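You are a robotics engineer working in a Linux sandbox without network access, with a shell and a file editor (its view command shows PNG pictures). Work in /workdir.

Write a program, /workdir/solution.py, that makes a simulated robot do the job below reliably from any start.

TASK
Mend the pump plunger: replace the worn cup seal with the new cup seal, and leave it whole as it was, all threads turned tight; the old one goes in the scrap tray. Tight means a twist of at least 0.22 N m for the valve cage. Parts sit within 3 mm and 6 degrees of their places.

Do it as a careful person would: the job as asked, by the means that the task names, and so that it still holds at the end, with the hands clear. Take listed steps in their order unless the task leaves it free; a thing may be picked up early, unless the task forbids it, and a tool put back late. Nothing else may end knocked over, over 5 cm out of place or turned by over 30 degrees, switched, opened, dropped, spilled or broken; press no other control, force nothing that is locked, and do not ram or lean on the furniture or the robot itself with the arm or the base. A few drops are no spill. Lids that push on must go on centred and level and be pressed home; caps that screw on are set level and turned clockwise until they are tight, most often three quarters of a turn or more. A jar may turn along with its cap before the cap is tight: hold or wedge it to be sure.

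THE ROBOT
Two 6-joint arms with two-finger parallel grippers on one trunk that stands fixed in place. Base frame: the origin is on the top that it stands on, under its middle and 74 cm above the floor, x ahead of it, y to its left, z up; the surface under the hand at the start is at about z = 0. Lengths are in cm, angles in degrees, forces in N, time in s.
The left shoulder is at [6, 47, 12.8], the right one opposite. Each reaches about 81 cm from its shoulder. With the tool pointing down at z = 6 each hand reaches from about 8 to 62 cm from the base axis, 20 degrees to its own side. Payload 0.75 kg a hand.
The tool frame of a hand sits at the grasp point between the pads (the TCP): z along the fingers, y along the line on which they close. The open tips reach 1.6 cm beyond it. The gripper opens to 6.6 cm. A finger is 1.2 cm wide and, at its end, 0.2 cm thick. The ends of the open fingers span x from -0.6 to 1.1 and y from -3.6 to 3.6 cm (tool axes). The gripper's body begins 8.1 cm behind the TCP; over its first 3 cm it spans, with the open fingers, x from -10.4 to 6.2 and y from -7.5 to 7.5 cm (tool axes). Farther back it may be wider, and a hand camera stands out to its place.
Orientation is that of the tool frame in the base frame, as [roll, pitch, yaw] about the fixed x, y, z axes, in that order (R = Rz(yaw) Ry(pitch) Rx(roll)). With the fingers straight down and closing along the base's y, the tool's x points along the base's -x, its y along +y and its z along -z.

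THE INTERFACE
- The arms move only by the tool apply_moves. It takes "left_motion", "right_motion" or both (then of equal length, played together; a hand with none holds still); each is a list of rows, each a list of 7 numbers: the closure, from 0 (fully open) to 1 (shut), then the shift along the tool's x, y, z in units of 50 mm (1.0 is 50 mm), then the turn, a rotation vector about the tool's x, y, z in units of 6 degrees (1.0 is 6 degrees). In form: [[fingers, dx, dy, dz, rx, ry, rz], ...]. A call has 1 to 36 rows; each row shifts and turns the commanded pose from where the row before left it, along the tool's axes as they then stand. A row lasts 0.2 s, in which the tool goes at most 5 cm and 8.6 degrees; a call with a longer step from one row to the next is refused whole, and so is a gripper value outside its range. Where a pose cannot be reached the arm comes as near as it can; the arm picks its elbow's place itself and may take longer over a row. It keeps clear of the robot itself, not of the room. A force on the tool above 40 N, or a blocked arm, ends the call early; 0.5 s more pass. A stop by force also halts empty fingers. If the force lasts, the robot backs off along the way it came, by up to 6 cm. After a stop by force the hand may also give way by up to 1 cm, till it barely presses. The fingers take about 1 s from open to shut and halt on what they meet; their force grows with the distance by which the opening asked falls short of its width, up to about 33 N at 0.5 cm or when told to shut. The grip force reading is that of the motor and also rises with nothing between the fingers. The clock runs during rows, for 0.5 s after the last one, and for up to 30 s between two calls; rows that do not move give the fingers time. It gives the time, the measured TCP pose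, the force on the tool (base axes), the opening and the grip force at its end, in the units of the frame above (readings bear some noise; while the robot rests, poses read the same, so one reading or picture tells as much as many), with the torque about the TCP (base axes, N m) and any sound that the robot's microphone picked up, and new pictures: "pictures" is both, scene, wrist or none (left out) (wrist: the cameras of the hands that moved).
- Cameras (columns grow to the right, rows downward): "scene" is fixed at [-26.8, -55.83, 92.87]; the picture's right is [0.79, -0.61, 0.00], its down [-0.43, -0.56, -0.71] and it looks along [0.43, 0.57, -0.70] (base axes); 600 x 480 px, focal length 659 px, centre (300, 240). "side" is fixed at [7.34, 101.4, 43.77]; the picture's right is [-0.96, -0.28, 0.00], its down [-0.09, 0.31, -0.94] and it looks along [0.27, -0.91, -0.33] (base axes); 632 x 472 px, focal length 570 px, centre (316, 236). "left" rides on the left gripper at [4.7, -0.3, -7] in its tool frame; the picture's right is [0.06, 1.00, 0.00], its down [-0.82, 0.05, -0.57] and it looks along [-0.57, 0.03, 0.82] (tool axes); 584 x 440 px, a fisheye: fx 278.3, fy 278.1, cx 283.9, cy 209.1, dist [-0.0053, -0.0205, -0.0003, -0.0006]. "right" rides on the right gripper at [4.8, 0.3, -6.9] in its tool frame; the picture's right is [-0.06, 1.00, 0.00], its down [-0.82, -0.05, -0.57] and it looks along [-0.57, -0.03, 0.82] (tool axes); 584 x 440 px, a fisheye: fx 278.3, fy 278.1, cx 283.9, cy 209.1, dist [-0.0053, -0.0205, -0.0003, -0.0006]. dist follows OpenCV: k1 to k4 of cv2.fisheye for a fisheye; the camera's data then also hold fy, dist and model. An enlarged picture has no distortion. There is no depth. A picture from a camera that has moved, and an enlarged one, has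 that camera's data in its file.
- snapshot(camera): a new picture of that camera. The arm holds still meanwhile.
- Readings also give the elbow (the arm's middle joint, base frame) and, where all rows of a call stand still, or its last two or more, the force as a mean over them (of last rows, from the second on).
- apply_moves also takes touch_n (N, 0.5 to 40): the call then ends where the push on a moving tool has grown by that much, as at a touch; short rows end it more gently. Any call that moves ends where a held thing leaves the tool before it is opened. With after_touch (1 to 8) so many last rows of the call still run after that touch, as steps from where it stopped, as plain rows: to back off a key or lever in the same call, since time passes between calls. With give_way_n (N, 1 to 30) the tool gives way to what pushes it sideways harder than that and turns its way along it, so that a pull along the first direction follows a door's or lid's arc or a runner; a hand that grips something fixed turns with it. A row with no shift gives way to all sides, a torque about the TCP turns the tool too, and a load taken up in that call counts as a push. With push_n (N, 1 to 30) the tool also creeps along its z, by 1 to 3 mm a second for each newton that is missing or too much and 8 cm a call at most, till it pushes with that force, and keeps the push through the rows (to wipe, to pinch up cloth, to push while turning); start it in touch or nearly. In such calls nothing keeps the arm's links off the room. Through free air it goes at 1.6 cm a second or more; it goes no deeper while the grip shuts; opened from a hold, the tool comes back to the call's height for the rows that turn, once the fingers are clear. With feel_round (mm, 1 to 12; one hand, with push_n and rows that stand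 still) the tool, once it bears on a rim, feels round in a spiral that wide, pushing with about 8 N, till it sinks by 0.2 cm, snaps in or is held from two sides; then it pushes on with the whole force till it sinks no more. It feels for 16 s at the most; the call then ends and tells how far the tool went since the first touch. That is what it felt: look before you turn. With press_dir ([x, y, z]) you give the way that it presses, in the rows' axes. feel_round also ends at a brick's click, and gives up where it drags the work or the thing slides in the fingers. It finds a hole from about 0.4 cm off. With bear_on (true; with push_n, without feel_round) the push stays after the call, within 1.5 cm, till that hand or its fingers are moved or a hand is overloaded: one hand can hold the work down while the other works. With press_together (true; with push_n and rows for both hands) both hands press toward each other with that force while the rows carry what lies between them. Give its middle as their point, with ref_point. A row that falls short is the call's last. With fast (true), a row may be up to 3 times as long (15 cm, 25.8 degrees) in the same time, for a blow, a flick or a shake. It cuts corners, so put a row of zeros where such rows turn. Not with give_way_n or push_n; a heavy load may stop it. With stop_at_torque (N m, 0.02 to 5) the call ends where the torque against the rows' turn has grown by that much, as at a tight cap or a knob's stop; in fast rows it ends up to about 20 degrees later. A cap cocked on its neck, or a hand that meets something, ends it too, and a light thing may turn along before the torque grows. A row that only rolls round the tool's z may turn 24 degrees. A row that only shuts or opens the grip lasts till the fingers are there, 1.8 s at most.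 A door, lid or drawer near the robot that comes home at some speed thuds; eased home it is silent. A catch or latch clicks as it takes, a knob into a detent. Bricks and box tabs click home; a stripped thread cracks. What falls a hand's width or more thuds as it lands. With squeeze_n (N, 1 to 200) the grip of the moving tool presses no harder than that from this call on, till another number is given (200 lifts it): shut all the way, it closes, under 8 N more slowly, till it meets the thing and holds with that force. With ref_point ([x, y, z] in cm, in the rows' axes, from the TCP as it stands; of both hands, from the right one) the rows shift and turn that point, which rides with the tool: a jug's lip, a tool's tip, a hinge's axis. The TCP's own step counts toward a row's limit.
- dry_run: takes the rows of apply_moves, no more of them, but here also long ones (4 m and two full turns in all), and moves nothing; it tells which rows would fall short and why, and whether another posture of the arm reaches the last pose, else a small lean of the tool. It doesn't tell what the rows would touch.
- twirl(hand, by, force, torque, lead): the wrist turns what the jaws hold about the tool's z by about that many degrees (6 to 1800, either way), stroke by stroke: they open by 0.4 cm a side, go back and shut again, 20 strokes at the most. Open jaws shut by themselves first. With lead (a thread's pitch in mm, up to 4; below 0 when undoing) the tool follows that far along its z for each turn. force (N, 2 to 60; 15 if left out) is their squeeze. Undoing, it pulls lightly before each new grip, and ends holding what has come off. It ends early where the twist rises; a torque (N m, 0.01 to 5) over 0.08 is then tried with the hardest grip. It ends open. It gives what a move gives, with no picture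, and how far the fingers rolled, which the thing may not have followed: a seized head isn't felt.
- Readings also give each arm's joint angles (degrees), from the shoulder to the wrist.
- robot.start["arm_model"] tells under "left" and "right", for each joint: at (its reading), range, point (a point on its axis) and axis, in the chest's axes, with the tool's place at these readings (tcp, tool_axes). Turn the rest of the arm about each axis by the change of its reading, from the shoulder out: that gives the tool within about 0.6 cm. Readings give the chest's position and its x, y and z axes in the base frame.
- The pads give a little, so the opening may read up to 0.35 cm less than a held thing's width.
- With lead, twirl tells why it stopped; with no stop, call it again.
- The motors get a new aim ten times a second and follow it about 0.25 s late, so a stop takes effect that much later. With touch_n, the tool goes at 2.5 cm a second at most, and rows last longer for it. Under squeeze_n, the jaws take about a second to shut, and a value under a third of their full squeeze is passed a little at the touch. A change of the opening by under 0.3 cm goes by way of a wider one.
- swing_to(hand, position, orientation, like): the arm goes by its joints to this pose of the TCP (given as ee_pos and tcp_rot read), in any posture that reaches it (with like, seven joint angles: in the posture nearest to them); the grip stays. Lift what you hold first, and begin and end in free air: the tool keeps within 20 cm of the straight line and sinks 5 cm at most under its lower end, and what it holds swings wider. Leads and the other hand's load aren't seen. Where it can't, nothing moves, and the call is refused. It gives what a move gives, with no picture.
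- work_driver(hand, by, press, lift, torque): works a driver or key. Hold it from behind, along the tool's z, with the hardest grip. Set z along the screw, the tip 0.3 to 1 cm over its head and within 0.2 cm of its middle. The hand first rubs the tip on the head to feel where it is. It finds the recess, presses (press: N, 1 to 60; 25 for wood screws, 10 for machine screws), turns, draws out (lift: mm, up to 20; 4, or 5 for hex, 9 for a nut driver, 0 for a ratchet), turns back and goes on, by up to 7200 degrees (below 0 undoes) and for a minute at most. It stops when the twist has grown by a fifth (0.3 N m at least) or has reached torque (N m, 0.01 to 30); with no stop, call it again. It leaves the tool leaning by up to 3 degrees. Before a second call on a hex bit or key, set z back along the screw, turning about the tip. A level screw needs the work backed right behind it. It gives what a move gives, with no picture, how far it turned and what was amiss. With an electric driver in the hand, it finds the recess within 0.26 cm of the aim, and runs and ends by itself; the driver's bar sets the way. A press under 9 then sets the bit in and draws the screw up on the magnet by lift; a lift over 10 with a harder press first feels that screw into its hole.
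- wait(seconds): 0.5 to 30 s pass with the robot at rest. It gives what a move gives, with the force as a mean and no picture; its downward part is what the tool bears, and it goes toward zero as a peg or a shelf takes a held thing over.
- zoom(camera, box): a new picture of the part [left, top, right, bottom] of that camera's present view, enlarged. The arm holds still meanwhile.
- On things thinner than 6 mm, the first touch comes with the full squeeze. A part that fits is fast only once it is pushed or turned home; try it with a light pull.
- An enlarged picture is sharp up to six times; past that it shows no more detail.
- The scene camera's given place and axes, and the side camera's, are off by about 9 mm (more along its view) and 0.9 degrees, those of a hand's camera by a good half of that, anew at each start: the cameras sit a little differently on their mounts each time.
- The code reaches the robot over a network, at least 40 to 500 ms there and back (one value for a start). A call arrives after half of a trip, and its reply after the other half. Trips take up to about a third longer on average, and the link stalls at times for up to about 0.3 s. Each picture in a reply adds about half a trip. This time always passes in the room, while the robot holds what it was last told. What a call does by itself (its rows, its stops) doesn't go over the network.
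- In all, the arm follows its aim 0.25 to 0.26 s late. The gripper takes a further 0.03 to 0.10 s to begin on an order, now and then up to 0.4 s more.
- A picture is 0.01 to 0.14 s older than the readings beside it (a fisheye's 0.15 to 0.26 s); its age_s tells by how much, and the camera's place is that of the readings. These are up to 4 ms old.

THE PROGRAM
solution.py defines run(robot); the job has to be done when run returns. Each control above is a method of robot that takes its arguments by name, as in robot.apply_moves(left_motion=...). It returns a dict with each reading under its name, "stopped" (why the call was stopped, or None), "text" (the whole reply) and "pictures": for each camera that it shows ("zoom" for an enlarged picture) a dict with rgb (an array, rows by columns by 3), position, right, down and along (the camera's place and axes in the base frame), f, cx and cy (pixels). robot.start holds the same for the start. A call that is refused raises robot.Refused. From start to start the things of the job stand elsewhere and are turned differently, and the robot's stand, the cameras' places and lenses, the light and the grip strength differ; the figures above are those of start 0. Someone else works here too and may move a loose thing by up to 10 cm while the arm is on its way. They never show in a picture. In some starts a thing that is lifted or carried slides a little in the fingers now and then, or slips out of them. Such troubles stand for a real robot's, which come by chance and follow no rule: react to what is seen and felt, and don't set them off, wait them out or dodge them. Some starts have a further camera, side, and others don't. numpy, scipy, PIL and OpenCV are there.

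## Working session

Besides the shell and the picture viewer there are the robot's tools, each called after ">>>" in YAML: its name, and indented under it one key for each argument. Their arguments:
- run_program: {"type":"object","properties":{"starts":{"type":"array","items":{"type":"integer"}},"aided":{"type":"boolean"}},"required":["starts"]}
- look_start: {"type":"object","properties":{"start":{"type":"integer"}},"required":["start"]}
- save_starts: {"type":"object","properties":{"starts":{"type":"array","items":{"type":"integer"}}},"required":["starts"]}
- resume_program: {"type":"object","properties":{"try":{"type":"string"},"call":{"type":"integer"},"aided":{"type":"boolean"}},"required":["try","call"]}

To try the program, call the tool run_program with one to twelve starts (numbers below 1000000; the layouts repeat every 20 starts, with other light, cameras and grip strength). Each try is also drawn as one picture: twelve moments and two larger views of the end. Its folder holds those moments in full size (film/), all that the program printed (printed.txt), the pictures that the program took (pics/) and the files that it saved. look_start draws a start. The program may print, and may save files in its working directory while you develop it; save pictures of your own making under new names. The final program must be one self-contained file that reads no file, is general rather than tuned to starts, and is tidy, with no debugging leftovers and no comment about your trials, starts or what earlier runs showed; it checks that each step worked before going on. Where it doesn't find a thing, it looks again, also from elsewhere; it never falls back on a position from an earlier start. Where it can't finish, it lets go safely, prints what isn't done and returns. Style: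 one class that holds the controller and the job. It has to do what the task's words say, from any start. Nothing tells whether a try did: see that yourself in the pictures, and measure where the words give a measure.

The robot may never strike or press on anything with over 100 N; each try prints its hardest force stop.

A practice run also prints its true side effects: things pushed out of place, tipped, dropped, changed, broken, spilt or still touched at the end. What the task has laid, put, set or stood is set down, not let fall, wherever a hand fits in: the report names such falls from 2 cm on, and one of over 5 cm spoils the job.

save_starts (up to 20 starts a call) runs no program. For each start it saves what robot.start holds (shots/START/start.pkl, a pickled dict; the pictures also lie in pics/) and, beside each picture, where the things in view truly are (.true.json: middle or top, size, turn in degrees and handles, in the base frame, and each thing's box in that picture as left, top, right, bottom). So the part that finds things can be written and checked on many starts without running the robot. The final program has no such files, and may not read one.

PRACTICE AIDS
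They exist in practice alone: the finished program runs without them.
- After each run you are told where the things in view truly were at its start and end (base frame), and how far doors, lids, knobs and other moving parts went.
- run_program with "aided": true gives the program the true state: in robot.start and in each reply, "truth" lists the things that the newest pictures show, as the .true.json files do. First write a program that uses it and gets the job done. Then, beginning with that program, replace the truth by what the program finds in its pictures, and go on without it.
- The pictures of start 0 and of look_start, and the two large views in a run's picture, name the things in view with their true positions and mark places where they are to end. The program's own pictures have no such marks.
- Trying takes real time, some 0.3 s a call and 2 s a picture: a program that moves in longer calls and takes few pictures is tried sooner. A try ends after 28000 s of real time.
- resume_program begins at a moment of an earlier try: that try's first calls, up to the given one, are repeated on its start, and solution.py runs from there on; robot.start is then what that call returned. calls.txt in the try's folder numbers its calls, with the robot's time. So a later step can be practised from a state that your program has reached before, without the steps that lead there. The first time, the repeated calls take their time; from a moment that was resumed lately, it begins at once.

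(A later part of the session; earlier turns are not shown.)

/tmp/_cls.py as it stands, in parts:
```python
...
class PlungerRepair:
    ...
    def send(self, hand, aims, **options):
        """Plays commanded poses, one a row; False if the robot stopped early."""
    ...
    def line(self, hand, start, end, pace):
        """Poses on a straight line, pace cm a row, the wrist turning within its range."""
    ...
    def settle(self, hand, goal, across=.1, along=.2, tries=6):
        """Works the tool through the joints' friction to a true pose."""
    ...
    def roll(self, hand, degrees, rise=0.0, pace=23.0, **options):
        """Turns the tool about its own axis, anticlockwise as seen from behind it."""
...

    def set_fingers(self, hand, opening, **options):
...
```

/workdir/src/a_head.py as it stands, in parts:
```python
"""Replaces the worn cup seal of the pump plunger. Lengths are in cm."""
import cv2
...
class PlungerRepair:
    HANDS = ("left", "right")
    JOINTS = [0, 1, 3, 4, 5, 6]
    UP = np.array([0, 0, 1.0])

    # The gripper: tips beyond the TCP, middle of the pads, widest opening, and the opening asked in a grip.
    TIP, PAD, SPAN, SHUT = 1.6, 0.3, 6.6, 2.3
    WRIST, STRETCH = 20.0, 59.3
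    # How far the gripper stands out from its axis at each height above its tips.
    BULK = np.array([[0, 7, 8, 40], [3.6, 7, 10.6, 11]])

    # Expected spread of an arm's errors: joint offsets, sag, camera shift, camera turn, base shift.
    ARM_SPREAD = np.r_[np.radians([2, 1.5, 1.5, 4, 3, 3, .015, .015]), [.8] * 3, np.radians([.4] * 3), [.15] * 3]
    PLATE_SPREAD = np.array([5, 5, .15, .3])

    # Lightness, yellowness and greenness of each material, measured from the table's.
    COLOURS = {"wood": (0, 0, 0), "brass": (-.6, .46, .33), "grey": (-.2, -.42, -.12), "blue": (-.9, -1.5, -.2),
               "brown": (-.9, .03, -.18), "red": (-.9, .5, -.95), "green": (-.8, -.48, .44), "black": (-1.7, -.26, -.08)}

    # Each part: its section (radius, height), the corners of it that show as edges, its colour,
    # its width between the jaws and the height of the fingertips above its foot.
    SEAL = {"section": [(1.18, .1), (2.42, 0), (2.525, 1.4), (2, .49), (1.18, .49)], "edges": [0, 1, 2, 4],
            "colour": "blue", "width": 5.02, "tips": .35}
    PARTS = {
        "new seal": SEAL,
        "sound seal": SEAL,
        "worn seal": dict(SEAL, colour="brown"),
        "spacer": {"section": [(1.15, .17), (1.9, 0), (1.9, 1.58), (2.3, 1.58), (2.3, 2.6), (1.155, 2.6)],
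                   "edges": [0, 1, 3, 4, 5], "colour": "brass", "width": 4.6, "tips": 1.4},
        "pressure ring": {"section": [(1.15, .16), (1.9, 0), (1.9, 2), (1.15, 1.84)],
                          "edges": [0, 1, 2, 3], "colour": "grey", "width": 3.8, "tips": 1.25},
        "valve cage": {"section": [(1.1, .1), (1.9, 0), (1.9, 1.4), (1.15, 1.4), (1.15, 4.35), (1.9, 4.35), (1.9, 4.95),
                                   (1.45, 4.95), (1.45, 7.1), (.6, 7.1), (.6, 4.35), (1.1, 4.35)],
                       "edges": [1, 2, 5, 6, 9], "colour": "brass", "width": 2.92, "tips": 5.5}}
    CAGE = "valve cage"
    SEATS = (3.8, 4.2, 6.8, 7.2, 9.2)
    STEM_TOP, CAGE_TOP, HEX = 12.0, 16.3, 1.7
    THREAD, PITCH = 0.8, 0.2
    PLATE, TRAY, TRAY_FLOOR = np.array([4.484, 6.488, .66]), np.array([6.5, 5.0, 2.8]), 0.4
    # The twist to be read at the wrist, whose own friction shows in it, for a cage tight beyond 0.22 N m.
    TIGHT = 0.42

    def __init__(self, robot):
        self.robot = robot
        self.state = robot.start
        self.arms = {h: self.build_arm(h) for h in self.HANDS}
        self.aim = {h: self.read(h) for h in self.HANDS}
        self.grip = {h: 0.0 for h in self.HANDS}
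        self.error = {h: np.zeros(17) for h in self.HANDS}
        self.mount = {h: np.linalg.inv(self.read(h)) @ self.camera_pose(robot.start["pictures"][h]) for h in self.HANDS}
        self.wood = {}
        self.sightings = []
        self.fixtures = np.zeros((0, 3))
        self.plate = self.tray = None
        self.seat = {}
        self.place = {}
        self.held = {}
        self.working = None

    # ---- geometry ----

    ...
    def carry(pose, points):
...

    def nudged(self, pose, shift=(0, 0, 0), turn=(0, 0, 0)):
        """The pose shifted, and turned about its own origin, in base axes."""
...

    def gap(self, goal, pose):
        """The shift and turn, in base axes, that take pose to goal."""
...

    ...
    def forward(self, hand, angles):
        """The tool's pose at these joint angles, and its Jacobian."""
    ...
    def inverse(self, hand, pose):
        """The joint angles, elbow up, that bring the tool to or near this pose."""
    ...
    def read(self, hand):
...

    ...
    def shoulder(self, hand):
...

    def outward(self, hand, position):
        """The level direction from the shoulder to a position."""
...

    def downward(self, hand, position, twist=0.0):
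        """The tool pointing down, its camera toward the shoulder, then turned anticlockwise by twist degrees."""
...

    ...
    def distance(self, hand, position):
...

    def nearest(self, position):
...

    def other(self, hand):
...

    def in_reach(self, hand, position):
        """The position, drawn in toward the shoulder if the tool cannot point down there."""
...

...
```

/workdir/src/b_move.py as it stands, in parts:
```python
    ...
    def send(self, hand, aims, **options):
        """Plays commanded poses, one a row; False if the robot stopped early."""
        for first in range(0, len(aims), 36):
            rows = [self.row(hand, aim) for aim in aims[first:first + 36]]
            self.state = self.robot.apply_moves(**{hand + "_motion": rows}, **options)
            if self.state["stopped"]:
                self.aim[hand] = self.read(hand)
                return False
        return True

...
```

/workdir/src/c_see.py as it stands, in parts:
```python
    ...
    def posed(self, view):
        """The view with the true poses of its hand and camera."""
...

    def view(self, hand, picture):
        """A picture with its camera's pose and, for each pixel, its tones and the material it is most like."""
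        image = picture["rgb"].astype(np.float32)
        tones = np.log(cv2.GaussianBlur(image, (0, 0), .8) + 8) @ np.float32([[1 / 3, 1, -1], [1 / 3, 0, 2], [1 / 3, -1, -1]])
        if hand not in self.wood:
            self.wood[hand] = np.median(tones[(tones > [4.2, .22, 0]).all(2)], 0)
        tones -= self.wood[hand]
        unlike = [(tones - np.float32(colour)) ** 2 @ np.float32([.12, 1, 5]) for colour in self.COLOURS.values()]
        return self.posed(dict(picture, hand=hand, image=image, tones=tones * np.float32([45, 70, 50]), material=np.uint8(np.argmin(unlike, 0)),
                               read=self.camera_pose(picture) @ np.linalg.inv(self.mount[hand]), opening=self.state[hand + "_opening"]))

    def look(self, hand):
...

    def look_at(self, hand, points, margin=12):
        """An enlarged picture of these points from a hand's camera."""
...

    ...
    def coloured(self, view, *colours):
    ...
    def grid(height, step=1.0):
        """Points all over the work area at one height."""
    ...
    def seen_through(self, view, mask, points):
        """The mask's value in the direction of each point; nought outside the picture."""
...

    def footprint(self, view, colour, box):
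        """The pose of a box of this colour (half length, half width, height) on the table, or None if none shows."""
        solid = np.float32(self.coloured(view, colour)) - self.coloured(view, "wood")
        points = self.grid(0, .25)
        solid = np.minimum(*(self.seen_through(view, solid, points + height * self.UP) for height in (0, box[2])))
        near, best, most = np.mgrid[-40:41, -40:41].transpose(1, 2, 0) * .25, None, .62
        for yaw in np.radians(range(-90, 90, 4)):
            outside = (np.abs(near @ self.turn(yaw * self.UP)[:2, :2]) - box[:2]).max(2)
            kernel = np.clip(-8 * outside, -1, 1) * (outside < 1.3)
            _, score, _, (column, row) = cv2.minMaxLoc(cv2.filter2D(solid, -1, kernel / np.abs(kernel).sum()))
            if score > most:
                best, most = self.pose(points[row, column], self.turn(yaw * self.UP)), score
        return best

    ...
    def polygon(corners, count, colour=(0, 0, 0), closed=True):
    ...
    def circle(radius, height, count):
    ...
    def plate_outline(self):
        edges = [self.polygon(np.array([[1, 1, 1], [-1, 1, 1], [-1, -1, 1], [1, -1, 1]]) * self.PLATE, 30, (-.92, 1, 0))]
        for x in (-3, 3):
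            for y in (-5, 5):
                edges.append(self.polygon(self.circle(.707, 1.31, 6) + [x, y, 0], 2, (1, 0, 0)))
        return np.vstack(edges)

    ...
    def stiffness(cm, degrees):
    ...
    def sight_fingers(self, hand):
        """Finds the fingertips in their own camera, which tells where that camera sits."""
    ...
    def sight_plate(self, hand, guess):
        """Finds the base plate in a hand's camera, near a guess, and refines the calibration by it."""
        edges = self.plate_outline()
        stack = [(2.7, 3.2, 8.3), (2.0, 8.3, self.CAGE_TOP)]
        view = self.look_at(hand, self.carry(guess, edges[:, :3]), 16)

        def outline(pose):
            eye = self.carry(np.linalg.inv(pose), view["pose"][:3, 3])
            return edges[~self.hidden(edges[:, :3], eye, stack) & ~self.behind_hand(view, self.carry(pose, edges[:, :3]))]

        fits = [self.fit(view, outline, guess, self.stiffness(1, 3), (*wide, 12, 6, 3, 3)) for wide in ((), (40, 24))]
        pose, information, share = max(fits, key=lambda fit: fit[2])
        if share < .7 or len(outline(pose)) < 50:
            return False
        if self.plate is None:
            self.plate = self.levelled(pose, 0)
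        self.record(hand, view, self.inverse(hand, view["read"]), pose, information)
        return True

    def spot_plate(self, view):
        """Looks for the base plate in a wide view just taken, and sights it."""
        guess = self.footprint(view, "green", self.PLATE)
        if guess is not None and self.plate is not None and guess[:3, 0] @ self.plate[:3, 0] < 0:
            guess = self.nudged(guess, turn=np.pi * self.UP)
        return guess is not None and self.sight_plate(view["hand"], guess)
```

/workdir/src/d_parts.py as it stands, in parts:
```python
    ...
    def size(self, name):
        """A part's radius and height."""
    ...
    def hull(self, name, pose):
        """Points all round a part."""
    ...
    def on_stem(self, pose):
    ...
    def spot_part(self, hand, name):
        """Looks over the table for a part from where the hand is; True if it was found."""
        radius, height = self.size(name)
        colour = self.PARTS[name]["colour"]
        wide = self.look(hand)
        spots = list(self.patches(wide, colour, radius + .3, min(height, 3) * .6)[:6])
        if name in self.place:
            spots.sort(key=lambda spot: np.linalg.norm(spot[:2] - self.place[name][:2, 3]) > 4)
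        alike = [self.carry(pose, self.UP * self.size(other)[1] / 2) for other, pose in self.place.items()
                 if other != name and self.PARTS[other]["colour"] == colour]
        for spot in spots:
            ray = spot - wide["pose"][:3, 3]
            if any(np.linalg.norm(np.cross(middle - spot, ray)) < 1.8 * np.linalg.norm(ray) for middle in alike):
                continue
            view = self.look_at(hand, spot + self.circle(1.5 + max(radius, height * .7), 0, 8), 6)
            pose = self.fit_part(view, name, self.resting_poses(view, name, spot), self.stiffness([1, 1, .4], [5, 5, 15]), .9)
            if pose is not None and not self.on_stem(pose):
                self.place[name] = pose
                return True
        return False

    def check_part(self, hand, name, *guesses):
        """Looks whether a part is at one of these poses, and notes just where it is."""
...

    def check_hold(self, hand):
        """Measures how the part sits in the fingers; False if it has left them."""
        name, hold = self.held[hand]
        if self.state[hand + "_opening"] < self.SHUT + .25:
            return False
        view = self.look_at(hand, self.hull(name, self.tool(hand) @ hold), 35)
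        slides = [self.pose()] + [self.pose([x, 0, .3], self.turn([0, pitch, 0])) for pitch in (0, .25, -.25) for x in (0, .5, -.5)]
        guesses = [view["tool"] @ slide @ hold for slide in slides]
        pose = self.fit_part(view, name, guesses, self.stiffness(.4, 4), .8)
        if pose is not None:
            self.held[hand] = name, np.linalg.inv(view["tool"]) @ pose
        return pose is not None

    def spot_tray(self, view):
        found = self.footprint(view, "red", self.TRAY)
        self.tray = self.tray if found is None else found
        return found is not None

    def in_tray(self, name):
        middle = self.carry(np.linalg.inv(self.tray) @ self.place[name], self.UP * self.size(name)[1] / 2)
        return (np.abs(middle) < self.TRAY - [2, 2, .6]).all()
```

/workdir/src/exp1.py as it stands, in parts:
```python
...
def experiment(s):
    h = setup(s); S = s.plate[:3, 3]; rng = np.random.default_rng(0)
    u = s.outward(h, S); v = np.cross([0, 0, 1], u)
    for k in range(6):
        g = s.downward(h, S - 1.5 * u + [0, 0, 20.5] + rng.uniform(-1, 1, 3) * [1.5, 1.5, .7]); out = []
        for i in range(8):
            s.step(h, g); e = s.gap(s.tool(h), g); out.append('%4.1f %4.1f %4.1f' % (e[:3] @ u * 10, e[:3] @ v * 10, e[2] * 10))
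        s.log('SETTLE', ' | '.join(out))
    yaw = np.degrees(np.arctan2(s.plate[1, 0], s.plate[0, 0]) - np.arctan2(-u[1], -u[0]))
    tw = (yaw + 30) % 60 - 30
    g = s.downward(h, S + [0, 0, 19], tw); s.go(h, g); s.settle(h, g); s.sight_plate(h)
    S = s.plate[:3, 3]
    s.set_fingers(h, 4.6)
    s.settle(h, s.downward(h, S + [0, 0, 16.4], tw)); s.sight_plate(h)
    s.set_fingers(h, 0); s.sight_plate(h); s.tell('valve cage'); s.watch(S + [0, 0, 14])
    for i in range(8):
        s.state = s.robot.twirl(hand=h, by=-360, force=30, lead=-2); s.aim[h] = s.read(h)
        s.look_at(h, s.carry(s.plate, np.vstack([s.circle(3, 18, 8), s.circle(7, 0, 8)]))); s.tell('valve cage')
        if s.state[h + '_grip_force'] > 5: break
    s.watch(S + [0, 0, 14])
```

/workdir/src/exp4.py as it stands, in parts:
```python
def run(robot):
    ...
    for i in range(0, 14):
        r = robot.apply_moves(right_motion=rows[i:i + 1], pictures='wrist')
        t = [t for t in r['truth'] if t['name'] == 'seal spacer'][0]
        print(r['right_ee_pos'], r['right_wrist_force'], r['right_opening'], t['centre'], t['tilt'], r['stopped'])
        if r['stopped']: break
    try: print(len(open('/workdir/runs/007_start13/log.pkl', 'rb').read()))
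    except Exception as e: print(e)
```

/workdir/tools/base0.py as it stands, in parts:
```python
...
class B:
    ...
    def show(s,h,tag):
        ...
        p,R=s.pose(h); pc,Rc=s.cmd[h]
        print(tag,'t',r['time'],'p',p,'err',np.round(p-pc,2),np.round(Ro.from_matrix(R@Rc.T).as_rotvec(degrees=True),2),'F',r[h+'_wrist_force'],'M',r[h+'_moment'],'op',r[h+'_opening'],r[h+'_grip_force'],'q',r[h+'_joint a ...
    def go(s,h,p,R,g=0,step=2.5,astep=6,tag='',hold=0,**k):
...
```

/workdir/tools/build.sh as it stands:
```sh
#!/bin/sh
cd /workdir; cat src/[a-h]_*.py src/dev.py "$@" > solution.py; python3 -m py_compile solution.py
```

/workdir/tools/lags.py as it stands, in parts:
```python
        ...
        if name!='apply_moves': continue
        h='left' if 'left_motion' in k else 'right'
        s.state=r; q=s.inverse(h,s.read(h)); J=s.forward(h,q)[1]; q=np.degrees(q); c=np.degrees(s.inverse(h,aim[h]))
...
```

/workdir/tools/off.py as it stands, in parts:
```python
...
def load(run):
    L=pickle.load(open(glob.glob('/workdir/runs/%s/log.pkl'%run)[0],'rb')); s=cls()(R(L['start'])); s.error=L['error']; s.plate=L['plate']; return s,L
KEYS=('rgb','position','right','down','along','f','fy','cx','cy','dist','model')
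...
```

```bash
cd /workdir; python3 - <<'E'
c=open('src/c_see.py').read()
c=c.replace('def footprint(self, view, colour, box):','def footprint(self, view, colour, box, least=.42):')
c=c.replace('''        near, best, most = np.mgrid[-40:41, -40:41].transpose(1, 2, 0) * .25, None, .62
''','''        near, best = np.mgrid[-40:41, -40:41].transpose(1, 2, 0) * .25, None
''').replace('''            if score > most:
                best, most = self.pose(points''','''            if score > least:
                best, least = self.pose(points''')
open('src/c_see.py','w').write(c)
a=open('src/a_head.py').read()
a=a.replace('''    # its width between the jaws and the height of the fingertips above its foot.''','''    # its width between the jaws, and the height above its foot of the fingertips or, in a leaning grip, of the pads.''')
a=a.replace('"tips": .35}','"tips": .35, "waist": 1.0}').replace('"tips": 1.4}','"tips": 1.4, "waist": 2.0}').replace('"tips": 1.25}','"tips": 1.25, "waist": 1.0}').replace('"tips": 5.5}','"tips": 5.5, "waist": 6.2}')
a=a.replace('''        self.fixtures = np.zeros((0, 3))
''','''        self.skyline = np.full(self.grid(0).shape[:2], self.TALLEST, np.uint8)
''')
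a=a.replace('''    BULK = np.array([[0, 7, 8, 40], [3.6, 7, 10.6, 11]])
''','''    BULK = np.array([[0, 7, 8, 40], [3.6, 7, 10.6, 11]])
    # The height taken for whatever may stand where the table has not been seen.
    TALLEST = 27
''')
open('src/a_head.py','w').write(a)
d=open('src/d_parts.py').read()
d=d.replace(d[d.index("    def check_hold(self"):d.index("    def in_tray(self")],'''    def holds(self, hand):
        return hand in self.held and self.state[hand + "_opening"] > self.SHUT + .25

    def check_hold(self, hand):
        """Measures how the part sits in the fingers; False if it has left them."""
        if self.holds(hand):
            name, hold = self.held[hand]
            view = self.look_at(hand, self.hull(name, self.tool(hand) @ hold), 35)
            spins = [self.pose(axes=self.turn(self.UP * yaw)) for yaw in ((0, .35, -.35) if name == self.CAGE else (0,))]
            slides = [self.pose()] + [self.pose([0, 0, .4], self.turn([0, pitch, 0])) for pitch in (0, .2, -.2, .4, -.4)]
            guesses = [view["tool"] @ slide @ hold @ spin for spin in spins for slide in slides]
            pose = self.fit_part(view, name, guesses, self.stiffness(.4, 4), .8)
            if pose is not None:
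                self.held[hand] = name, np.linalg.inv(view["tool"]) @ pose
            self.state = self.robot.wait(seconds=.5)
        return self.holds(hand)

    def spot_tray(self, view, least=.7):
        found = self.footprint(view, "red", self.TRAY, least)
        self.tray = self.tray if found is None else found
        return found is not None

''')
d=d.replace('''        wide = self.look(hand)
''','''        wide = self.look(hand)
        self.carve(wide)
''')
open('src/d_parts.py','w').write(d)
E
cat > src/e_room.py <<'E'

    # ---- room to move: obstacles are posts of x, y and height ----

    def carve(self, view):
        """Lowers the skyline to what a camera saw the table through."""
        table = cv2.morphologyEx(1 - self.coloured(view, "grey", "brown", "black"), cv2.MORPH_OPEN, np.ones((3, 3)))
        _, labels, stats, _ = cv2.connectedComponentsWithStats(table, connectivity=4)
        table = cv2.morphologyEx(table & (stats[labels, cv2.CC_STAT_AREA] > 4000), cv2.MORPH_CLOSE, np.ones((17, 17)))
        for level in (0, 3, 6, 9, 13, 17, 22):
            self.skyline[(self.seen_through(view, table, self.grid(level)) > .5) & (self.skyline > level)] = level

    def obstacles(self, but=None):
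        fixtures = self.grid(0)
        fixtures[..., 2] = cv2.morphologyEx(self.skyline, cv2.MORPH_OPEN, np.ones((3, 3)))
        posts = [fixtures[fixtures[..., 2] > 0], self.circle(4.5, self.TALLEST, 28)]
        if self.plate is not None:
            plunger = [self.plate_outline()[::2, :3], self.circle(3.5, 2.4, 24), self.circle(1, self.STEM_TOP, 8)]
            posts.append(self.carry(self.plate, np.vstack(plunger)))
        if self.tray is not None:
            posts.append(self.carry(self.tray, self.polygon(self.CORNERS * (self.TRAY - [.2, .2, 0]), 20)[:, :3]))
        return np.vstack(posts + [self.hull(name, pose) for name, pose in self.place.items() if name != but])

    def free_spots(self, *hands):
        """Places on the table with room for a part and within these hands' reach, the handiest first."""
        spots = self.grid(0).reshape(-1, 3)
        spots = spots[(spots[:, 0] > 8) & (np.abs(spots[:, 1]) < 40)]
        for hand in hands:
            spots = spots[np.abs(self.distance(hand, spots) - 39.5) < 16.5]
        posts = self.obstacles()
        room = (cdist(spots[:, :2], posts[:, :2]) - np.interp(posts[:, 2], *self.BULK)).min(1)
        room[(np.abs(self.carry(np.linalg.inv(self.tray), spots)) < self.TRAY).all(1)] = -9
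        far = np.linalg.norm(spots - self.plate[:3, 3], axis=1) + .5 * np.maximum(self.distance(hands[0], spots), 42)
        return spots[np.argsort(far - 8 * np.minimum(room, 3))]

    def finger_points(self):
        return np.array([[x + lean * back, side * (self.SPAN / 2 + thick * (.2 + .48 * back)), self.TIP - back]
                         for back in range(9) for x, lean in ((-.15, -.33), (.9, .2)) for side in (1, -1) for thick in (0, 1)])

    @staticmethod
    def body_points():
        body = [[x, y, z] for x in np.linspace(-10.4, 6.2, 13) for y in np.linspace(-7.5, 7.5, 11) for z in (-7.8, -14, -21)
                if (abs(y) < 3.1) + (abs(x) < 4) > (z < -15)]
        return np.array(body + [[x, y, -6] for x in (4.5, 6) for y in (-1.5, 0, 1.5)])

    def clearance(self, tool, posts):
        """How near the open gripper comes to the posts or the table as it comes down to this pose."""
        body = self.carry(tool, self.body_points())
        points = np.vstack([self.carry(tool, self.finger_points()), body])
        over = np.maximum(points[:, 2:] - posts[:, 2], 0)
        return min(np.hypot(cdist(points[:, :2], posts[:, :2]), over).min(), body[:, 2].min())

    def travel(self, hand, goal):
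        """Moves, by the lowest arc that clears everything on the way, to a pose or to clear air above it."""
        start, posts = self.tool(hand), self.obstacles()
        path = np.array([start] + self.line(hand, start, goal, 2.0))
        points = np.vstack([self.finger_points(), self.body_points()] + [self.hull(*self.held[hand]) for _ in self.held.keys() & {hand}])
        heights = []
        for pose in path:
            placed = self.carry(pose, points)
            over, post = np.nonzero(cdist(placed[:, :2], posts[:, :2]) < 2)
            heights.append(pose[2, 3] + (np.r_[posts[post, 2] - placed[over, 2], -placed[:, 2]] + 1.5).max())
        heights = np.maximum(maximum_filter(heights, 3), path[:, 2, 3])
        for _ in range(len(path) ** 2):
            heights[1:-1] = np.maximum(heights[1:-1], (heights[:-2] + heights[2:]) / 2)
        path[:, 2, 3] = heights
        return self.go(hand, *path[int(heights[0] < start[2, 3] + .3):], pace=3.0)

    def hover(self, hand, position, twist=0.0):
        return self.travel(hand, self.downward(hand, self.in_reach(hand, np.asarray(position, float)), twist))

    def own_side(self, hand, position):
        """A position given for the left hand, mirrored for the right."""
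        return np.multiply(position, [1, np.sign(self.shoulder(hand)[1]), 1])

    def withdraw(self, hand):
        self.hover(hand, self.own_side(hand, [22, 33, 33]))

    def use(self, hand):
        """Gives the middle of the table to this hand."""
        if self.working == self.other(hand):
            self.withdraw(self.working)
        self.working = hand

    # ---- searching ----

    def search(self, spot, hands, what):
        """Looks from one place after another until spot(hand) finds the thing."""
        for x, y, twist in ((20, 18, 0), (24, 4, 0), (33, 20, 0), (22, 14, 100), (22, 14, -100), (16, 34, 0), (30, 38, 0), (6, 22, 0)):
            for hand in hands:
                self.use(hand)
                self.hover(hand, self.own_side(hand, [x, y, 31]), twist)
                if spot(hand):
                    return
        raise RuntimeError(f"the {what} is nowhere to be seen")

    def calibrate_hand(self, hand):
        """Views the fingertips and the base plate in several postures; gives wide views taken on the way."""
        views = [self.look(hand)]
        self.search(lambda _: self.sight_fingers(hand) and self.spot_plate(self.look(hand)), [hand], "plunger's base plate")
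        views.append(self.look(hand))
        above = self.plate[:3, 3] - 3 * self.outward(hand, self.plate[:3, 3])
        for height, twist in ((30, 0), (23, 110), (None, -110)):
            if height:
                self.go(hand, self.downward(hand, self.in_reach(hand, above + height * self.UP)))
            self.roll(hand, twist - self.twist(hand, self.tool(hand)))
            views.append(self.look(hand))
            self.spot_plate(views[-1])
        self.roll(hand, 110)
        self.set_fingers(hand, 4.6)
        self.sight_fingers(hand)
        self.set_fingers(hand, self.SPAN)
        return views

    def survey(self):
        """Calibrates both arms and finds the plunger, its worn seal, the tray, the new seal and the free room."""
        for hand in self.HANDS:
            self.withdraw(hand)
        views = [view for hand in self.HANDS[::-1] for view in self.calibrate_hand(hand)]
        views, blue = [self.posed(view) for view in views], np.zeros(2)
        for view in views:
            self.carve(view)
            toward = (view["pose"] - self.plate)[:3, 3] * [1, 1, 0]
            walls = self.plate[:3, 3] + 2.5 * toward / np.linalg.norm(toward) + np.outer(np.add(self.SEATS[:3:2], .6), self.UP)
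            blue += self.seen_through(view, self.coloured(view, "blue"), walls[None])[0]
        lower, upper = ("worn seal", "sound seal")[::1 if blue[0] <= blue[1] else -1]
        self.seat = dict(zip((lower, "spacer", upper, "pressure ring", self.CAGE), self.SEATS))
        self.place = {name: self.nudged(self.plate, seat * self.UP) for name, seat in self.seat.items()}
        hands = [self.working, self.other(self.working)]
        if not any(self.spot_tray(view) for view in views):
            self.search(lambda hand: self.spot_tray(self.look(hand)), hands, "scrap tray")
        self.search(lambda hand: self.spot_part(hand, "new seal"), hands, "new seal")

    def look_down_stem(self, name):
        """Whether a part sits on the stem, and if so how high."""
        hand = self.nearest(self.plate[:3, 3])
        self.use(hand)
        if name == self.CAGE:
            top, poses = self.CAGE_TOP + self.THREAD, [(rise, yaw) for rise in (0, self.THREAD) for yaw in (0, .35, -.35)]
        else:
            top, poses = self.STEM_TOP + 1, [(rise, 0) for rise in np.arange(0, self.STEM_TOP - .5 - self.seat[name], 1.2)]
        self.hover(hand, self.plate[:3, 3] + (top + 3) * self.UP)
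        return self.check_part(hand, name, *[self.nudged(self.plate, (self.seat[name] + rise) * self.UP, yaw * self.UP) for rise, yaw in poses])

    def find(self, name):
        """Finds a part around where it was last seen, else anywhere on the table."""
        last = self.place[name][:3, 3]
        if np.linalg.norm(last[:2] - self.plate[:2, 3]) < 2.5 and self.look_down_stem(name):
            return
        hand = self.working if self.distance(self.working, last) < 56 else self.nearest(last)
        self.use(hand)
        self.hover(hand, np.r_[last[:2], 22] - 6 * self.outward(hand, last))
        if not self.spot_part(hand, name):
            self.search(lambda looking: self.spot_part(looking, name), [hand, self.other(hand)], name)
E
cat > src/f_handle.py <<'E'

    # ---- choosing poses ----

    def at_ease(self, hand, pose):
        """Whether the arm takes this pose, and one a little above it, well within its joints' ranges."""
        low, high = self.arms[hand]["range"].T
        low = np.maximum(low, np.radians([-180, -180, 26, -100, 15, -180]))
        for goal in (pose, self.nudged(pose, 3.5 * self.UP)):
            angles = self.inverse(hand, goal)
            if np.abs(self.gap(goal, self.forward(hand, angles)[0])).max() > .02 or min(*(angles - low), *(high - angles)) < .12:
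                return False
        return True

    def choose(self, options, but=None):
        """Of hands with poses, the first that is at ease with room to spare, or else the one with the most room."""
        posts, best, most = self.obstacles(but), None, .3
        for hand, pose in options:
            room = self.clearance(pose, posts[np.argsort(np.linalg.norm(posts[:, :2] - pose[:2, 3], axis=1))[:700]])
            if room > most and self.at_ease(hand, pose):
                best, most = (hand, pose), room + .2
                if room > 1.3:
                    break
        if best is None:
            raise RuntimeError("there is no room for a hand")
        return best

    def grasps(self, hands, name):
        """Hands with poses from which to grip a loose part, the most wanted first.

        A part that is not upright is taken with a lean, so that the opposite lean rights it."""
        pose, part = self.place[name], self.PARTS[name]
        axis, upright = pose[:3, 2], pose[2, 2] > .7
        if abs(axis[2]) > .7:
            jaws = (self.circle(1, 0, 12)[1::2] if name == self.CAGE else self.circle(1, 0, 24)) @ pose[:3, :3].T
            down = -axis * np.sign(axis[2])
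        else:
            jaws = np.outer([1, -1], np.cross(self.UP, axis)) / np.hypot(*axis[:2])
            down = np.cross(jaws[0], axis)
        floor = self.hull(name, pose)[:, 2].min()
        for lean in (0, 15, -15, 30, -30) if upright else (-35, -45, 45, 55, 35):
            for hand in hands:
                for jaw in jaws[np.argsort(-jaws @ self.downward(hand, pose[:3, 3])[:3, 1])]:
                    axes = np.column_stack([np.cross(jaw, down), jaw, down]) @ self.turn([0, -np.radians(lean), 0])
                    if lean == 0:
                        tool = self.pose(self.carry(pose, (part["tips"] + self.TIP) * self.UP), axes)
                        yield hand, tool @ self.pose([-self.PAD * (name != self.CAGE), 0, 0])
                    elif axis[2] < -.7 or axes[:, 2] @ axis < 0:
                        tool = self.pose(self.carry(pose, part["waist"] * self.UP), axes) @ self.pose([-self.PAD, 0, .7 - self.TIP])
                        yield hand, self.nudged(tool, max(floor + .35 - self.carry(tool, self.finger_points())[:, 2].min(), 0) * self.UP)

    def footing(self, hand):
        """The frame, in the tool's, on which the held part is to rest: its foot if that can be turned down, else its side."""
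        name, hold = self.held[hand]
        (radius, height), axis = self.size(name), hold[:3, 2]
        if axis[2] < -.42:
            return hold
        up = (axis * axis[2] - self.UP) / np.hypot(*axis[:2])
        return self.pose(self.carry(hold, height / 2 * self.UP) - radius * up, np.column_stack([axis, np.cross(up, axis), up]))

    def resting(self, hand, position, twist=0.0):
        """The tool's pose in which the held part rests at a position."""
        tool = np.linalg.inv(self.footing(hand))
        jaw, wanted = tool[:3, 1], self.downward(hand, position, twist)[:3, 1]
        return self.pose(position, self.turn(np.arctan2(np.cross(jaw, wanted)[2], jaw @ wanted) * self.UP)) @ tool

    def settings(self, hand, spots):
        """The hand with poses that set the held part down on one of these spots."""
        return ((hand, self.resting(hand, spot, twist)) for spot in spots for twist in sorted(range(-150, 151, 15), key=abs))

    # ---- handling ----

    def sink(self, hand, goal, step=1.3):
        """Lowers the tool straight to a pose in short steps; False if something holds it up."""
        drop = (self.tool(hand) - goal)[2, 3]
        for left in np.linspace(drop, 0, int(max(drop, 0) / step) + 2)[1:]:
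            stop = self.nudged(goal, left * self.UP)
            if not self.go(hand, stop, pace=.5) or (self.tool(hand) - stop)[2, 3] > .55:
                return False
        return True

    def rise(self, hand, pose, height):
        """Lifts the tool straight above a pose until it and its load are clear of this height."""
        lowest = self.carry(pose, self.hull(*self.held[hand]) if hand in self.held else self.finger_points())[:, 2].min()
        return self.go(hand, self.nudged(pose, max(height + 1.5 - lowest, .5) * self.UP), pace=.6 if hand in self.held else 1.5)

    def shut(self, hand, name):
        """Shuts the fingers on a part; whether they found its width."""
        self.set_fingers(hand, self.SHUT)
        self.state = self.robot.wait(seconds=.5)
        return self.PARTS[name]["width"] - .35 < self.state[hand + "_opening"] < 2 * self.size(name)[0] + .3

    def lift(self, hand, name, grasp):
        """Takes up the gripped part, which the jaws have centred between them."""
        pose = self.place.pop(name)
        self.held[hand] = name, np.linalg.inv(self.tool(hand)) @ pose
        self.held[hand][1][1, 3] = 0
        self.rise(hand, grasp, self.STEM_TOP if self.on_stem(pose) else self.hull(name, pose)[:, 2].min())

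    def release(self, hand):
        """Opens the fingers, notes where the part was left and gives its name."""
        name, hold = self.held.pop(hand)
        self.place[name] = self.tool(hand) @ hold
        self.set_fingers(hand, self.SPAN)
        return name

    def top(self, name):
        """The height to clear above a part, and above the stem if it sits there."""
        return max(self.hull(name, self.place[name])[:, 2].max(), self.STEM_TOP * self.on_stem(self.place[name]))

    def grip_at(self, hand, name, grasp):
        """Goes down round a part, grips it and lifts it; False if the fingers did not find it."""
        if self.sink(hand, self.nudged(grasp, .5 * self.UP), 2):
            self.settle(hand, grasp, along=.15)
            if self.shut(hand, name):
                self.lift(hand, name, grasp)
                return True
            self.set_fingers(hand, self.SPAN)
        self.rise(hand, grasp, self.top(name))
        return False

    def pick_loose(self, name, hands):
        hand, grasp = self.choose(self.grasps(hands, name), name)
        self.use(hand)
        above = (self.top(name) + 1.5 + self.TIP - grasp[2, 3]) * self.UP
        self.travel(hand, self.nudged(grasp, above))
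        self.sink(hand, self.nudged(grasp, above), 2.5)
        if not self.check_part(hand, name, self.place[name]):
            return False
        grasp = min((pose for _, pose in self.grasps([hand], name)), key=lambda pose: np.linalg.norm(self.gap(pose, grasp)[3:]))
        self.settle(hand, self.nudged(grasp, above - .7 * self.UP), .2, .5)
        return self.grip_at(hand, name, grasp)

    def pick_off_stem(self, name):
        if not self.look_down_stem(name):
            return False
        hand, height = self.working, (self.place[name] - self.plate)[2, 3]
        if name == self.CAGE:
            return self.unscrew(hand)
        self.place[name] = self.nudged(self.plate, (self.seat[name] if height < self.seat[name] + .9 else height) * self.UP)
        middle = self.carry(self.place[name], (self.PARTS[name]["tips"] + self.TIP) * self.UP)
        return self.grip_at(hand, name, self.downward(hand, middle) @ self.pose([-self.PAD, 0, 0]))

    def leave(self, hand, pose):
        """Lets go of the part, draws the hand off it and looks that it stayed."""
        name = self.release(hand)
        stayed = self.check_part(hand, name, self.place[name])
        self.rise(hand, pose, self.top(name))
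        if not stayed:
            self.find(name)

    def set_down(self, hand, spots):
        """Sets the held part down on the first of these spots that has room."""
        _, goal = self.choose(self.settings(hand, spots))
        if not self.travel(hand, self.nudged(goal, 2 * self.UP)):
            return
        self.sink(hand, self.nudged(goal, 1.5 * self.UP), 2.5)
        spot = (goal @ self.footing(hand))[:3, 3]
        if not self.check_hold(hand):
            return
        goal = self.resting(hand, spot, self.twist(hand, self.pose(spot, goal[:3, :3])))
        self.sink(hand, self.nudged(goal, .4 * self.UP))
        for depth in (.3, .8, 1.3):
            if not self.go(hand, self.nudged(goal, -depth * self.UP), pace=.4) or (self.tool(hand) - goal)[2, 3] > .2 - depth:
                break
        self.leave(hand, goal)

    def scrap(self, hand):
        """Lays the held part in the tray, after a fresh look for it."""
        self.hover(hand, self.tray[:3, 3] + 17 * self.UP)
        if self.holds(hand):
            if not self.spot_tray(self.look(hand), .5):
                self.search(lambda _: self.spot_tray(self.look(hand), .55), [hand], "scrap tray")
            self.set_down(hand, [self.in_reach(hand, self.tray[:3, 3] + 12 * self.UP) * [1, 1, 0] + self.TRAY_FLOOR * self.UP])

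    def wiggle(self, hand):
        """Feels round in a small spiral, keeping up the push that the tool has."""
        aim, turns = self.aim[hand], np.linspace(0, 3, 25)
        return self.send(hand, [self.nudged(aim, .2 * turn * np.array([np.cos(2 * np.pi * turn), np.sin(2 * np.pi * turn), 0]))
                                for turn in turns] + [aim])

    def slide_on(self, hand):
        """Slides the held part down the stem as far as it goes."""
        name, foot = self.held[hand][0], self.plate[:3, 3]
        seat = self.seat[name] + self.THREAD * (name == self.CAGE)
        if not (self.travel(hand, self.resting(hand, foot + (self.STEM_TOP + 1.5) * self.UP)) and self.check_hold(hand)):
            return
        goal = self.resting(hand, foot + (seat - .2) * self.UP)
        self.settle(hand, self.resting(hand, foot + (self.STEM_TOP + .3) * self.UP), .07, .3)
        if not self.sink(hand, goal) and self.holds(hand) and (self.tool(hand) - goal)[2, 3] > .7:
            self.wiggle(hand)
            self.sink(hand, goal)
        if self.holds(hand) and (self.tool(hand) - goal)[2, 3] > 1.2:
            self.rise(hand, goal, self.STEM_TOP)
        elif self.holds(hand):
            self.leave(hand, goal)
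E
cat > src/g_job.py <<'E'

    # ---- the cage's thread ----

    def take_hex(self, hand, about):
        """Grips the cage on the stem by the flats that need a twist within 30 degrees of this one."""
        cage = self.place[self.CAGE]
        top = self.plate[:3, 3] + (self.CAGE_TOP + np.clip(self.cage_rise(), 0, self.THREAD)) * self.UP
        twist = (self.twist(hand, cage) - about + 30) % 60 + about - 30
        self.roll(hand, twist - self.twist(hand, self.tool(hand)))
        grasp = self.downward(hand, top, twist)
        if (self.tool(hand) - grasp)[2, 3] > 1 and not self.sink(hand, self.nudged(grasp, .5 * self.UP), 2):
            return False
        self.settle(hand, grasp, .15, .25)
        return self.shut(hand, self.CAGE)

    def cage_rise(self):
        return (self.place[self.CAGE] - self.plate)[2, 3] - self.seat[self.CAGE]

    def stroke(self, hand, end, press=0.0, **options):
        """Turns the gripped cage along its thread until the wrist has this twist; False if it stopped before."""
        start = self.twist(hand, self.tool(hand))
        whole = self.roll(hand, end - start, (end - start) / 360 * self.PITCH - press, **options)
        turned = self.twist(hand, self.tool(hand)) - start
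        self.place[self.CAGE] = self.nudged(self.place[self.CAGE], turned / 360 * self.PITCH * self.UP, np.radians(turned) * self.UP)
        return whole

    def comes_free(self, hand):
        """Pulls lightly; whether the gripped thing came along."""
        before, aim = self.tool(hand), self.aim[hand]
        self.go(hand, self.nudged(before, .8 * self.UP), pace=.4)
        free = (self.tool(hand) - before)[2, 3] > .2
        if not free:
            self.send(hand, [aim, aim])
        return free

    def unscrew(self, hand):
        """Turns the cage off its thread and lifts it; False if it did not come."""
        for _ in range(8):
            if not self.take_hex(hand, -130):
                break
            self.stroke(hand, 150)
            if self.cage_rise() > self.THREAD - .15 and self.comes_free(hand):
                top = np.r_[self.plate[:2, 3], self.tool(hand)[2, 3]]
                self.place[self.CAGE][2, 3] = top[2] - self.size(self.CAGE)[1]
                self.lift(hand, self.CAGE, self.downward(hand, top, 150))
                return True
            self.set_fingers(hand, 4.6)
        self.quit_cage(hand)
        return False

    def quit_cage(self, hand):
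        self.set_fingers(hand, self.SPAN)
        self.rise(hand, self.tool(hand), self.CAGE_TOP + self.THREAD)

    def pull_tight(self, hand):
        """Leans on the stopped cage by small turns until the wrist feels it tight."""
        for _ in range(8):
            self.stroke(hand, self.twist(hand, self.tool(hand)) - 2)
            self.state = self.robot.wait(seconds=.6)
            if abs(self.state[hand + "_moment"][2]) > self.TIGHT:
                return True
        return False

    def screw_on(self):
        """Turns the cage down its thread; whether it ends tight and seated."""
        if not self.look_down_stem(self.CAGE):
            return False
        hand, tight = self.working, False
        for _ in range(9):
            if not self.take_hex(hand, 130):
                break
            tight = not self.stroke(hand, -140, .1, pace=12, stop_at_torque=.3) and self.pull_tight(hand)
            if tight:
                break
            self.set_fingers(hand, 4.6)
        self.quit_cage(hand)
        return self.look_down_stem(self.CAGE) and tight and self.cage_rise() < .3

    # ---- the job ----

    def arrived(self, name, target):
        pose = self.place[name]
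        if target == "tray":
            return self.in_tray(name)
        if target == "table":
            return pose[2, 2] > .95 and np.linalg.norm((pose - self.plate)[:2, 3]) > 9
        return self.on_stem(pose) and (pose - self.plate)[2, 3] < self.seat[name] + self.THREAD * (name == self.CAGE) + .6

    def move(self, name, target):
        """Brings a part to the table, the tray or the stem, by way of the table if it has to change hands or grip."""
        self.doing = f"moving the {name} to the {target}"
        for _ in range(20):
            hand = self.working
            taker = self.nearest((self.tray if target == "tray" else self.plate)[:3, 3])
            if hand not in self.held:
                if self.arrived(name, target):
                    return
                if not (self.pick_off_stem(name) if self.on_stem(self.place[name]) else self.pick_loose(name, [taker, self.other(taker)])):
                    self.find(name)
            elif not self.check_hold(hand):
                self.find(self.release(hand))
            elif hand == taker and target == "tray":
                self.scrap(hand)
            elif hand == taker and target == "stem" and self.held[hand][1][2, 2] < -np.cos(np.radians(10)):
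                self.slide_on(hand)
            else:
                self.set_down(hand, self.free_spots(hand, taker)[:300:15])
        raise RuntimeError("too many attempts failed")

    def mend(self):
        self.survey()
        above = [name for name, seat in self.seat.items() if seat > self.seat["worn seal"]]
        for name in above[::-1]:
            self.move(name, "table")
        self.seat["new seal"] = self.seat["worn seal"]
        self.move("worn seal", "tray")
        for name in ["new seal"] + above:
            self.move(name, "stem")
        for _ in range(2):
            self.doing = "tightening the valve cage"
            if self.screw_on():
                return
            self.move(self.CAGE, "table")
            self.move(self.CAGE, "stem")
        if not self.screw_on():
            raise RuntimeError("the valve cage does not screw down tight")

    def stand_down(self):
        """Sets down whatever is held and takes the hands clear."""
        for hand in self.HANDS:
            try:
                if self.holds(hand):
                    self.set_down(hand, self.free_spots(hand)[:300:15])
                self.set_fingers(hand, self.SPAN)
                self.withdraw(hand)
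            except (RuntimeError, self.robot.Refused) as trouble:
                print(f"The {hand} hand could not be cleared: {trouble}.")

    def run(self):
        try:
            self.mend()
            print("The plunger is whole and tight with its new seal; the worn one lies in the scrap tray.")
        except (RuntimeError, self.robot.Refused) as trouble:
            print(f"The plunger is not mended. Stopped while {self.doing}: {trouble}.")
        self.stand_down()
E
python3 - <<'E'
a=open('/workdir/src/a_head.py').read()
a=a.replace('''    UP = np.array([0, 0, 1.0])
''','''    UP = np.array([0, 0, 1.0])
    CORNERS = np.array([[1, 1, 1], [-1, 1, 1], [-1, -1, 1], [1, -1, 1]])
''').replace('''        self.working = None
''','''        self.working = None
        self.doing = "looking over the table"
''')
open('/workdir/src/a_head.py','w').write(a)
c=open('/workdir/src/c_see.py').read()
c=c.replace("np.array([[1, 1, 1], [-1, 1, 1], [-1, -1, 1], [1, -1, 1]]) * self.PLATE","self.CORNERS * self.PLATE")
open('/workdir/src/c_see.py','w').write("\n"+c.lstrip("\n"))
E
cat > src/dev.py <<'E'


import pickle, time, sys, traceback
np.set_printoptions(precision=2, suppress=True, linewidth=220)
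TRUE = {'valve cage': 'valve cage', 'pressure ring': 'pressure ring', 'sound seal': 'cup seal', 'new seal': 'cup seal', 'spacer': 'seal spacer', 'worn seal': 'worn cup seal'}
STATE = ('aim', 'grip', 'error', 'mount', 'wood', 'sightings', 'skyline', 'plate', 'tray', 'seat', 'place', 'held', 'working', 'doing', 'arms')


class Spy:
    def __init__(s, robot, dev):
        s.r = robot; s.d = dev; s.start = robot.start; s.Refused = robot.Refused; s.n = 0; s.truth = robot.start.get('truth')
    def __getattr__(s, name):
        f = getattr(s.r, name)
        def call(**k):
            r = f(**k); s.n += 1
            if 'truth' in r and r.get('pictures'): s.truth = r['truth']
            s.d.calls.append((s.n, name, k, {a: b for a, b in r.items() if a != 'pictures'}, dict(s.d.aim)))
            if name in ('apply_moves', 'twirl', 'swing_to'):
                h = k.get('hand') or ('left' if 'left_motion' in k else 'right')
                old = s.d.state; s.d.state = r; T = s.d.tool(h); e = s.d.gap(s.d.aim[h], s.d.read(h)); s.d.state = old
                s.d.log('.', h[0], 'n%d' % len(k.get(h + '_motion', [])), 't%.0f' % r['time'], T[:3, 3], 'tilt', np.degrees(T[:2, 2]).round(1), 'lag', e[:3], 'F', r[h + '_wrist_force'], 'Mz', r[h + '_moment'][2], 'op', r[h + '_opening'], r[h + '_grip_force'], 'j6', r[h + '_joint angles'][6], ('STOP ' + r['stopped'][:70]) if r['stopped'] else '',
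                        *['TEXT ' + l[:90] for l in r['text'].split('\n') if l and not l.startswith(('left', 'right', 'time', 'chest', 'stop'))])
            return r
        return call


class Dev(PlungerRepair):
    def __init__(s, robot):
        s.out = open('log.txt', 'w'); s.calls = []; s.views = []; s.states = []; s.spy = Spy(robot, s); s.shares = []; s.depth = 0
        super().__init__(s.spy)
        s.S = np.array([t for t in s.spy.truth if t['name'] == 'valve cage'][0]['centre']) * [1, 1, 0] if s.spy.truth else None
    def log(s, *a):
        print(' '.join(' '.join(['#%d' % s.spy.n, '>' * s.depth] + [str(x) for x in a]).replace('[ ', '[').split()), file=s.out, flush=True)
    def view(s, hand, picture):
        v = super().view(hand, picture); v['n'] = s.spy.n
        s.views.append(dict({k: x for k, x in v.items() if k not in ('image', 'rgb', 'tones', 'material')}, truth=s.spy.truth, by=[f.name for f in traceback.extract_stack()[-9:-1]]))
        return v
    def fit(s, *a, **k):
        r = super().fit(*a, **k); s.shares.append(r[2]); return r
    def best(s):
        t = 'share %.2f/%d' % (max(s.shares, default=0), len(s.shares)); s.shares = []; return t
    def record(s, hand, view, angles, pose, information):
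        g = s.gap(pose, s.plate if angles is not None else np.eye(4))
        super().record(hand, view, angles, pose, information)
        e = s.error[hand]
        s.log('SIGHT', 'plate' if angles is not None else 'fingers', hand, 'innov', g[:3], np.degrees(g[3:]), s.best(), '| q', np.degrees(e[:6]), 'cam', e[8:11], np.degrees(e[11:14]), 'plate', s.plate[:3, 3] if s.plate is not None else '')
    def fit_part(s, view, name, *a, **k):
        s.shares = []; p = super().fit_part(view, name, *a, **k)
        ts = [t for t in s.spy.truth or [] if t['name'] == TRUE[name]]
        tr = ['| true %s tilt %d' % (s.carry(s.plate, t['centre'] - s.S), t['tilt']) for t in ts]
        if p is None: s.log('FIT', name, 'NONE', s.best(), *tr); return p
        c = s.carry(p, s.UP * s.size(name)[1] / 2); h = np.linalg.inv(view['tool']) @ p
        if ts:
            t = min(ts, key=lambda t: np.linalg.norm(s.carry(s.plate, t['centre'] - s.S) - c)); e = c - s.carry(s.plate, t['centre'] - s.S)
            tr = ['| err', e, 'true tilt', t['tilt'], 'BAD' * bool(np.abs(e).max() > .7)]
        s.log('FIT', name, p[:3, 3], 'tilt %.0f' % np.degrees(np.arccos(min(p[2, 2], 1))), 'in tool', h[:3, 3], np.degrees(h[:2, 2]).round(), s.best(), *tr)
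        return p
    def save(s):
        pickle.dump(dict(calls=s.calls, views=s.views, start=s.spy.start, error=s.error, plate=s.plate, wood=s.wood, states=s.states), open('log.pkl', 'wb'))
    def restore(s, run, n):
        L = pickle.load(open('/workdir/runs/%s/log.pkl' % run, 'rb'))
        s.__dict__.update(pickle.loads([x for x in L['states'] if x[0] <= n][-1][2]))
        s.aim = [c for c in L['calls'] if c[0] == n][0][4]; s.spy.start = L['start']; s.spy.n = n
        s.state = [c[3] for c in L['calls'] if c[0] <= n and 'left_ee_pos' in c[3]][-1]
        if s.state['stopped']: s.aim[s.working] = s.read(s.working)
        if L['start'].get('truth'): s.S = np.array([t for t in L['start']['truth'] if t['name'] == 'valve cage'][0]['centre']) * [1, 1, 0]


def traced(name):
    def method(s, *a, **k):
        short = lambda x: x[:3, 3] if getattr(x, 'shape', 0) == (4, 4) else x if isinstance(x, (str, int, float, bool, np.bool_)) else [short(y) for y in x] if isinstance(x, tuple) else ''
        s.states.append((s.spy.n, name, pickle.dumps({k: getattr(s, k) for k in STATE})))
        s.log(name.upper(), *map(short, a)); s.depth += 1
        try: r = getattr(PlungerRepair, name)(s, *a, **k)
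        finally: s.depth -= 1
        if r is not None and r is not True and r is not np.True_: s.log('=', name, short(r))
        if name == 'spot_tray' and r: s.log('TRAY', s.tray[:3, 3], [s.carry(s.plate, t['top'] - s.S) for t in s.spy.truth or [] if t['name'] == 'scrap'])
        if name == 'pull_tight': s.log('TORQUE', s.state[s.working + '_moment'])
        return r
    setattr(Dev, name, method)


for name in 'move survey calibrate_hand search find spot_part spot_tray spot_plate look_down_stem pick_loose pick_off_stem grip_at leave set_down scrap wiggle slide_on unscrew screw_on pull_tight stand_down release choose'.split():
    traced(name)


def run(robot):
    d = Dev(robot)
    try:
        experiment(d)
    except Exception:
        d.log(traceback.format_exc()); print(traceback.format_exc()[-700:])
    finally:
        d.save()
E
cat > src/full.py <<'E'


def experiment(s):
    s.run()
E
grep -n "self.plate" src/a_head.py
```

```text
65:        self.plate = self.tray = None
203:            values = np.r_[self.error["left"], self.error["right"], 0, 0, self.plate[2, 3], 0]
213:                    expected = self.nudged(self.plate, -error[14:])
227:            self.plate = self.nudged(self.plate, step[34:37], [0, 0, step[37]])
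```

```bash
cd /workdir; python3 - <<'E'
a=open('/workdir/src/a_head.py').read()
a=a.replace("self.plate = self.tray = None","self.plate = self.tray = self.pose()")
open('/workdir/src/a_head.py','w').write(a)
c=open('/workdir/src/c_see.py').read()
c=c.replace("        if self.plate is None:\n","        if all(angles is None for _, angles, _, _ in self.sightings):\n").replace(" and self.plate is not None and "," and ")
open('/workdir/src/c_see.py','w').write(c)
e=open('/workdir/src/e_room.py').read()
e=e.replace(e[e.index("        posts = [fixtures[fix"):e.index("        return np.vstack(posts + [self.hull")],'''        plunger = np.vstack([self.plate_outline()[::2, :3], self.circle(3.5, 2.4, 24), self.circle(1, self.STEM_TOP, 8)])
        rim = self.polygon(self.CORNERS * (self.TRAY - [.2, .2, 0]), 20)[:, :3]
        trunk = self.circle(4.5, self.TALLEST, 28)
        posts = [fixtures[fixtures[..., 2] > 0], trunk, self.carry(self.plate, plunger), self.carry(self.tray, rim)]
''')
open('/workdir/src/e_room.py','w').write(e)
E
cat > tools/lg.sh <<'E'
#!/bin/sh
# usage: lg.sh RUN [from to]
awk -F'[# ]' -v a=${2:-0} -v b=${3:-99999} '/^#/{n=$2} n>=a && n<=b' /workdir/runs/$1/log.txt
E
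tools/build.sh src/full.py; python3 -m pyflakes solution.py 2>&1 | head
```

```text
python3.13: No module named pyflakes
```

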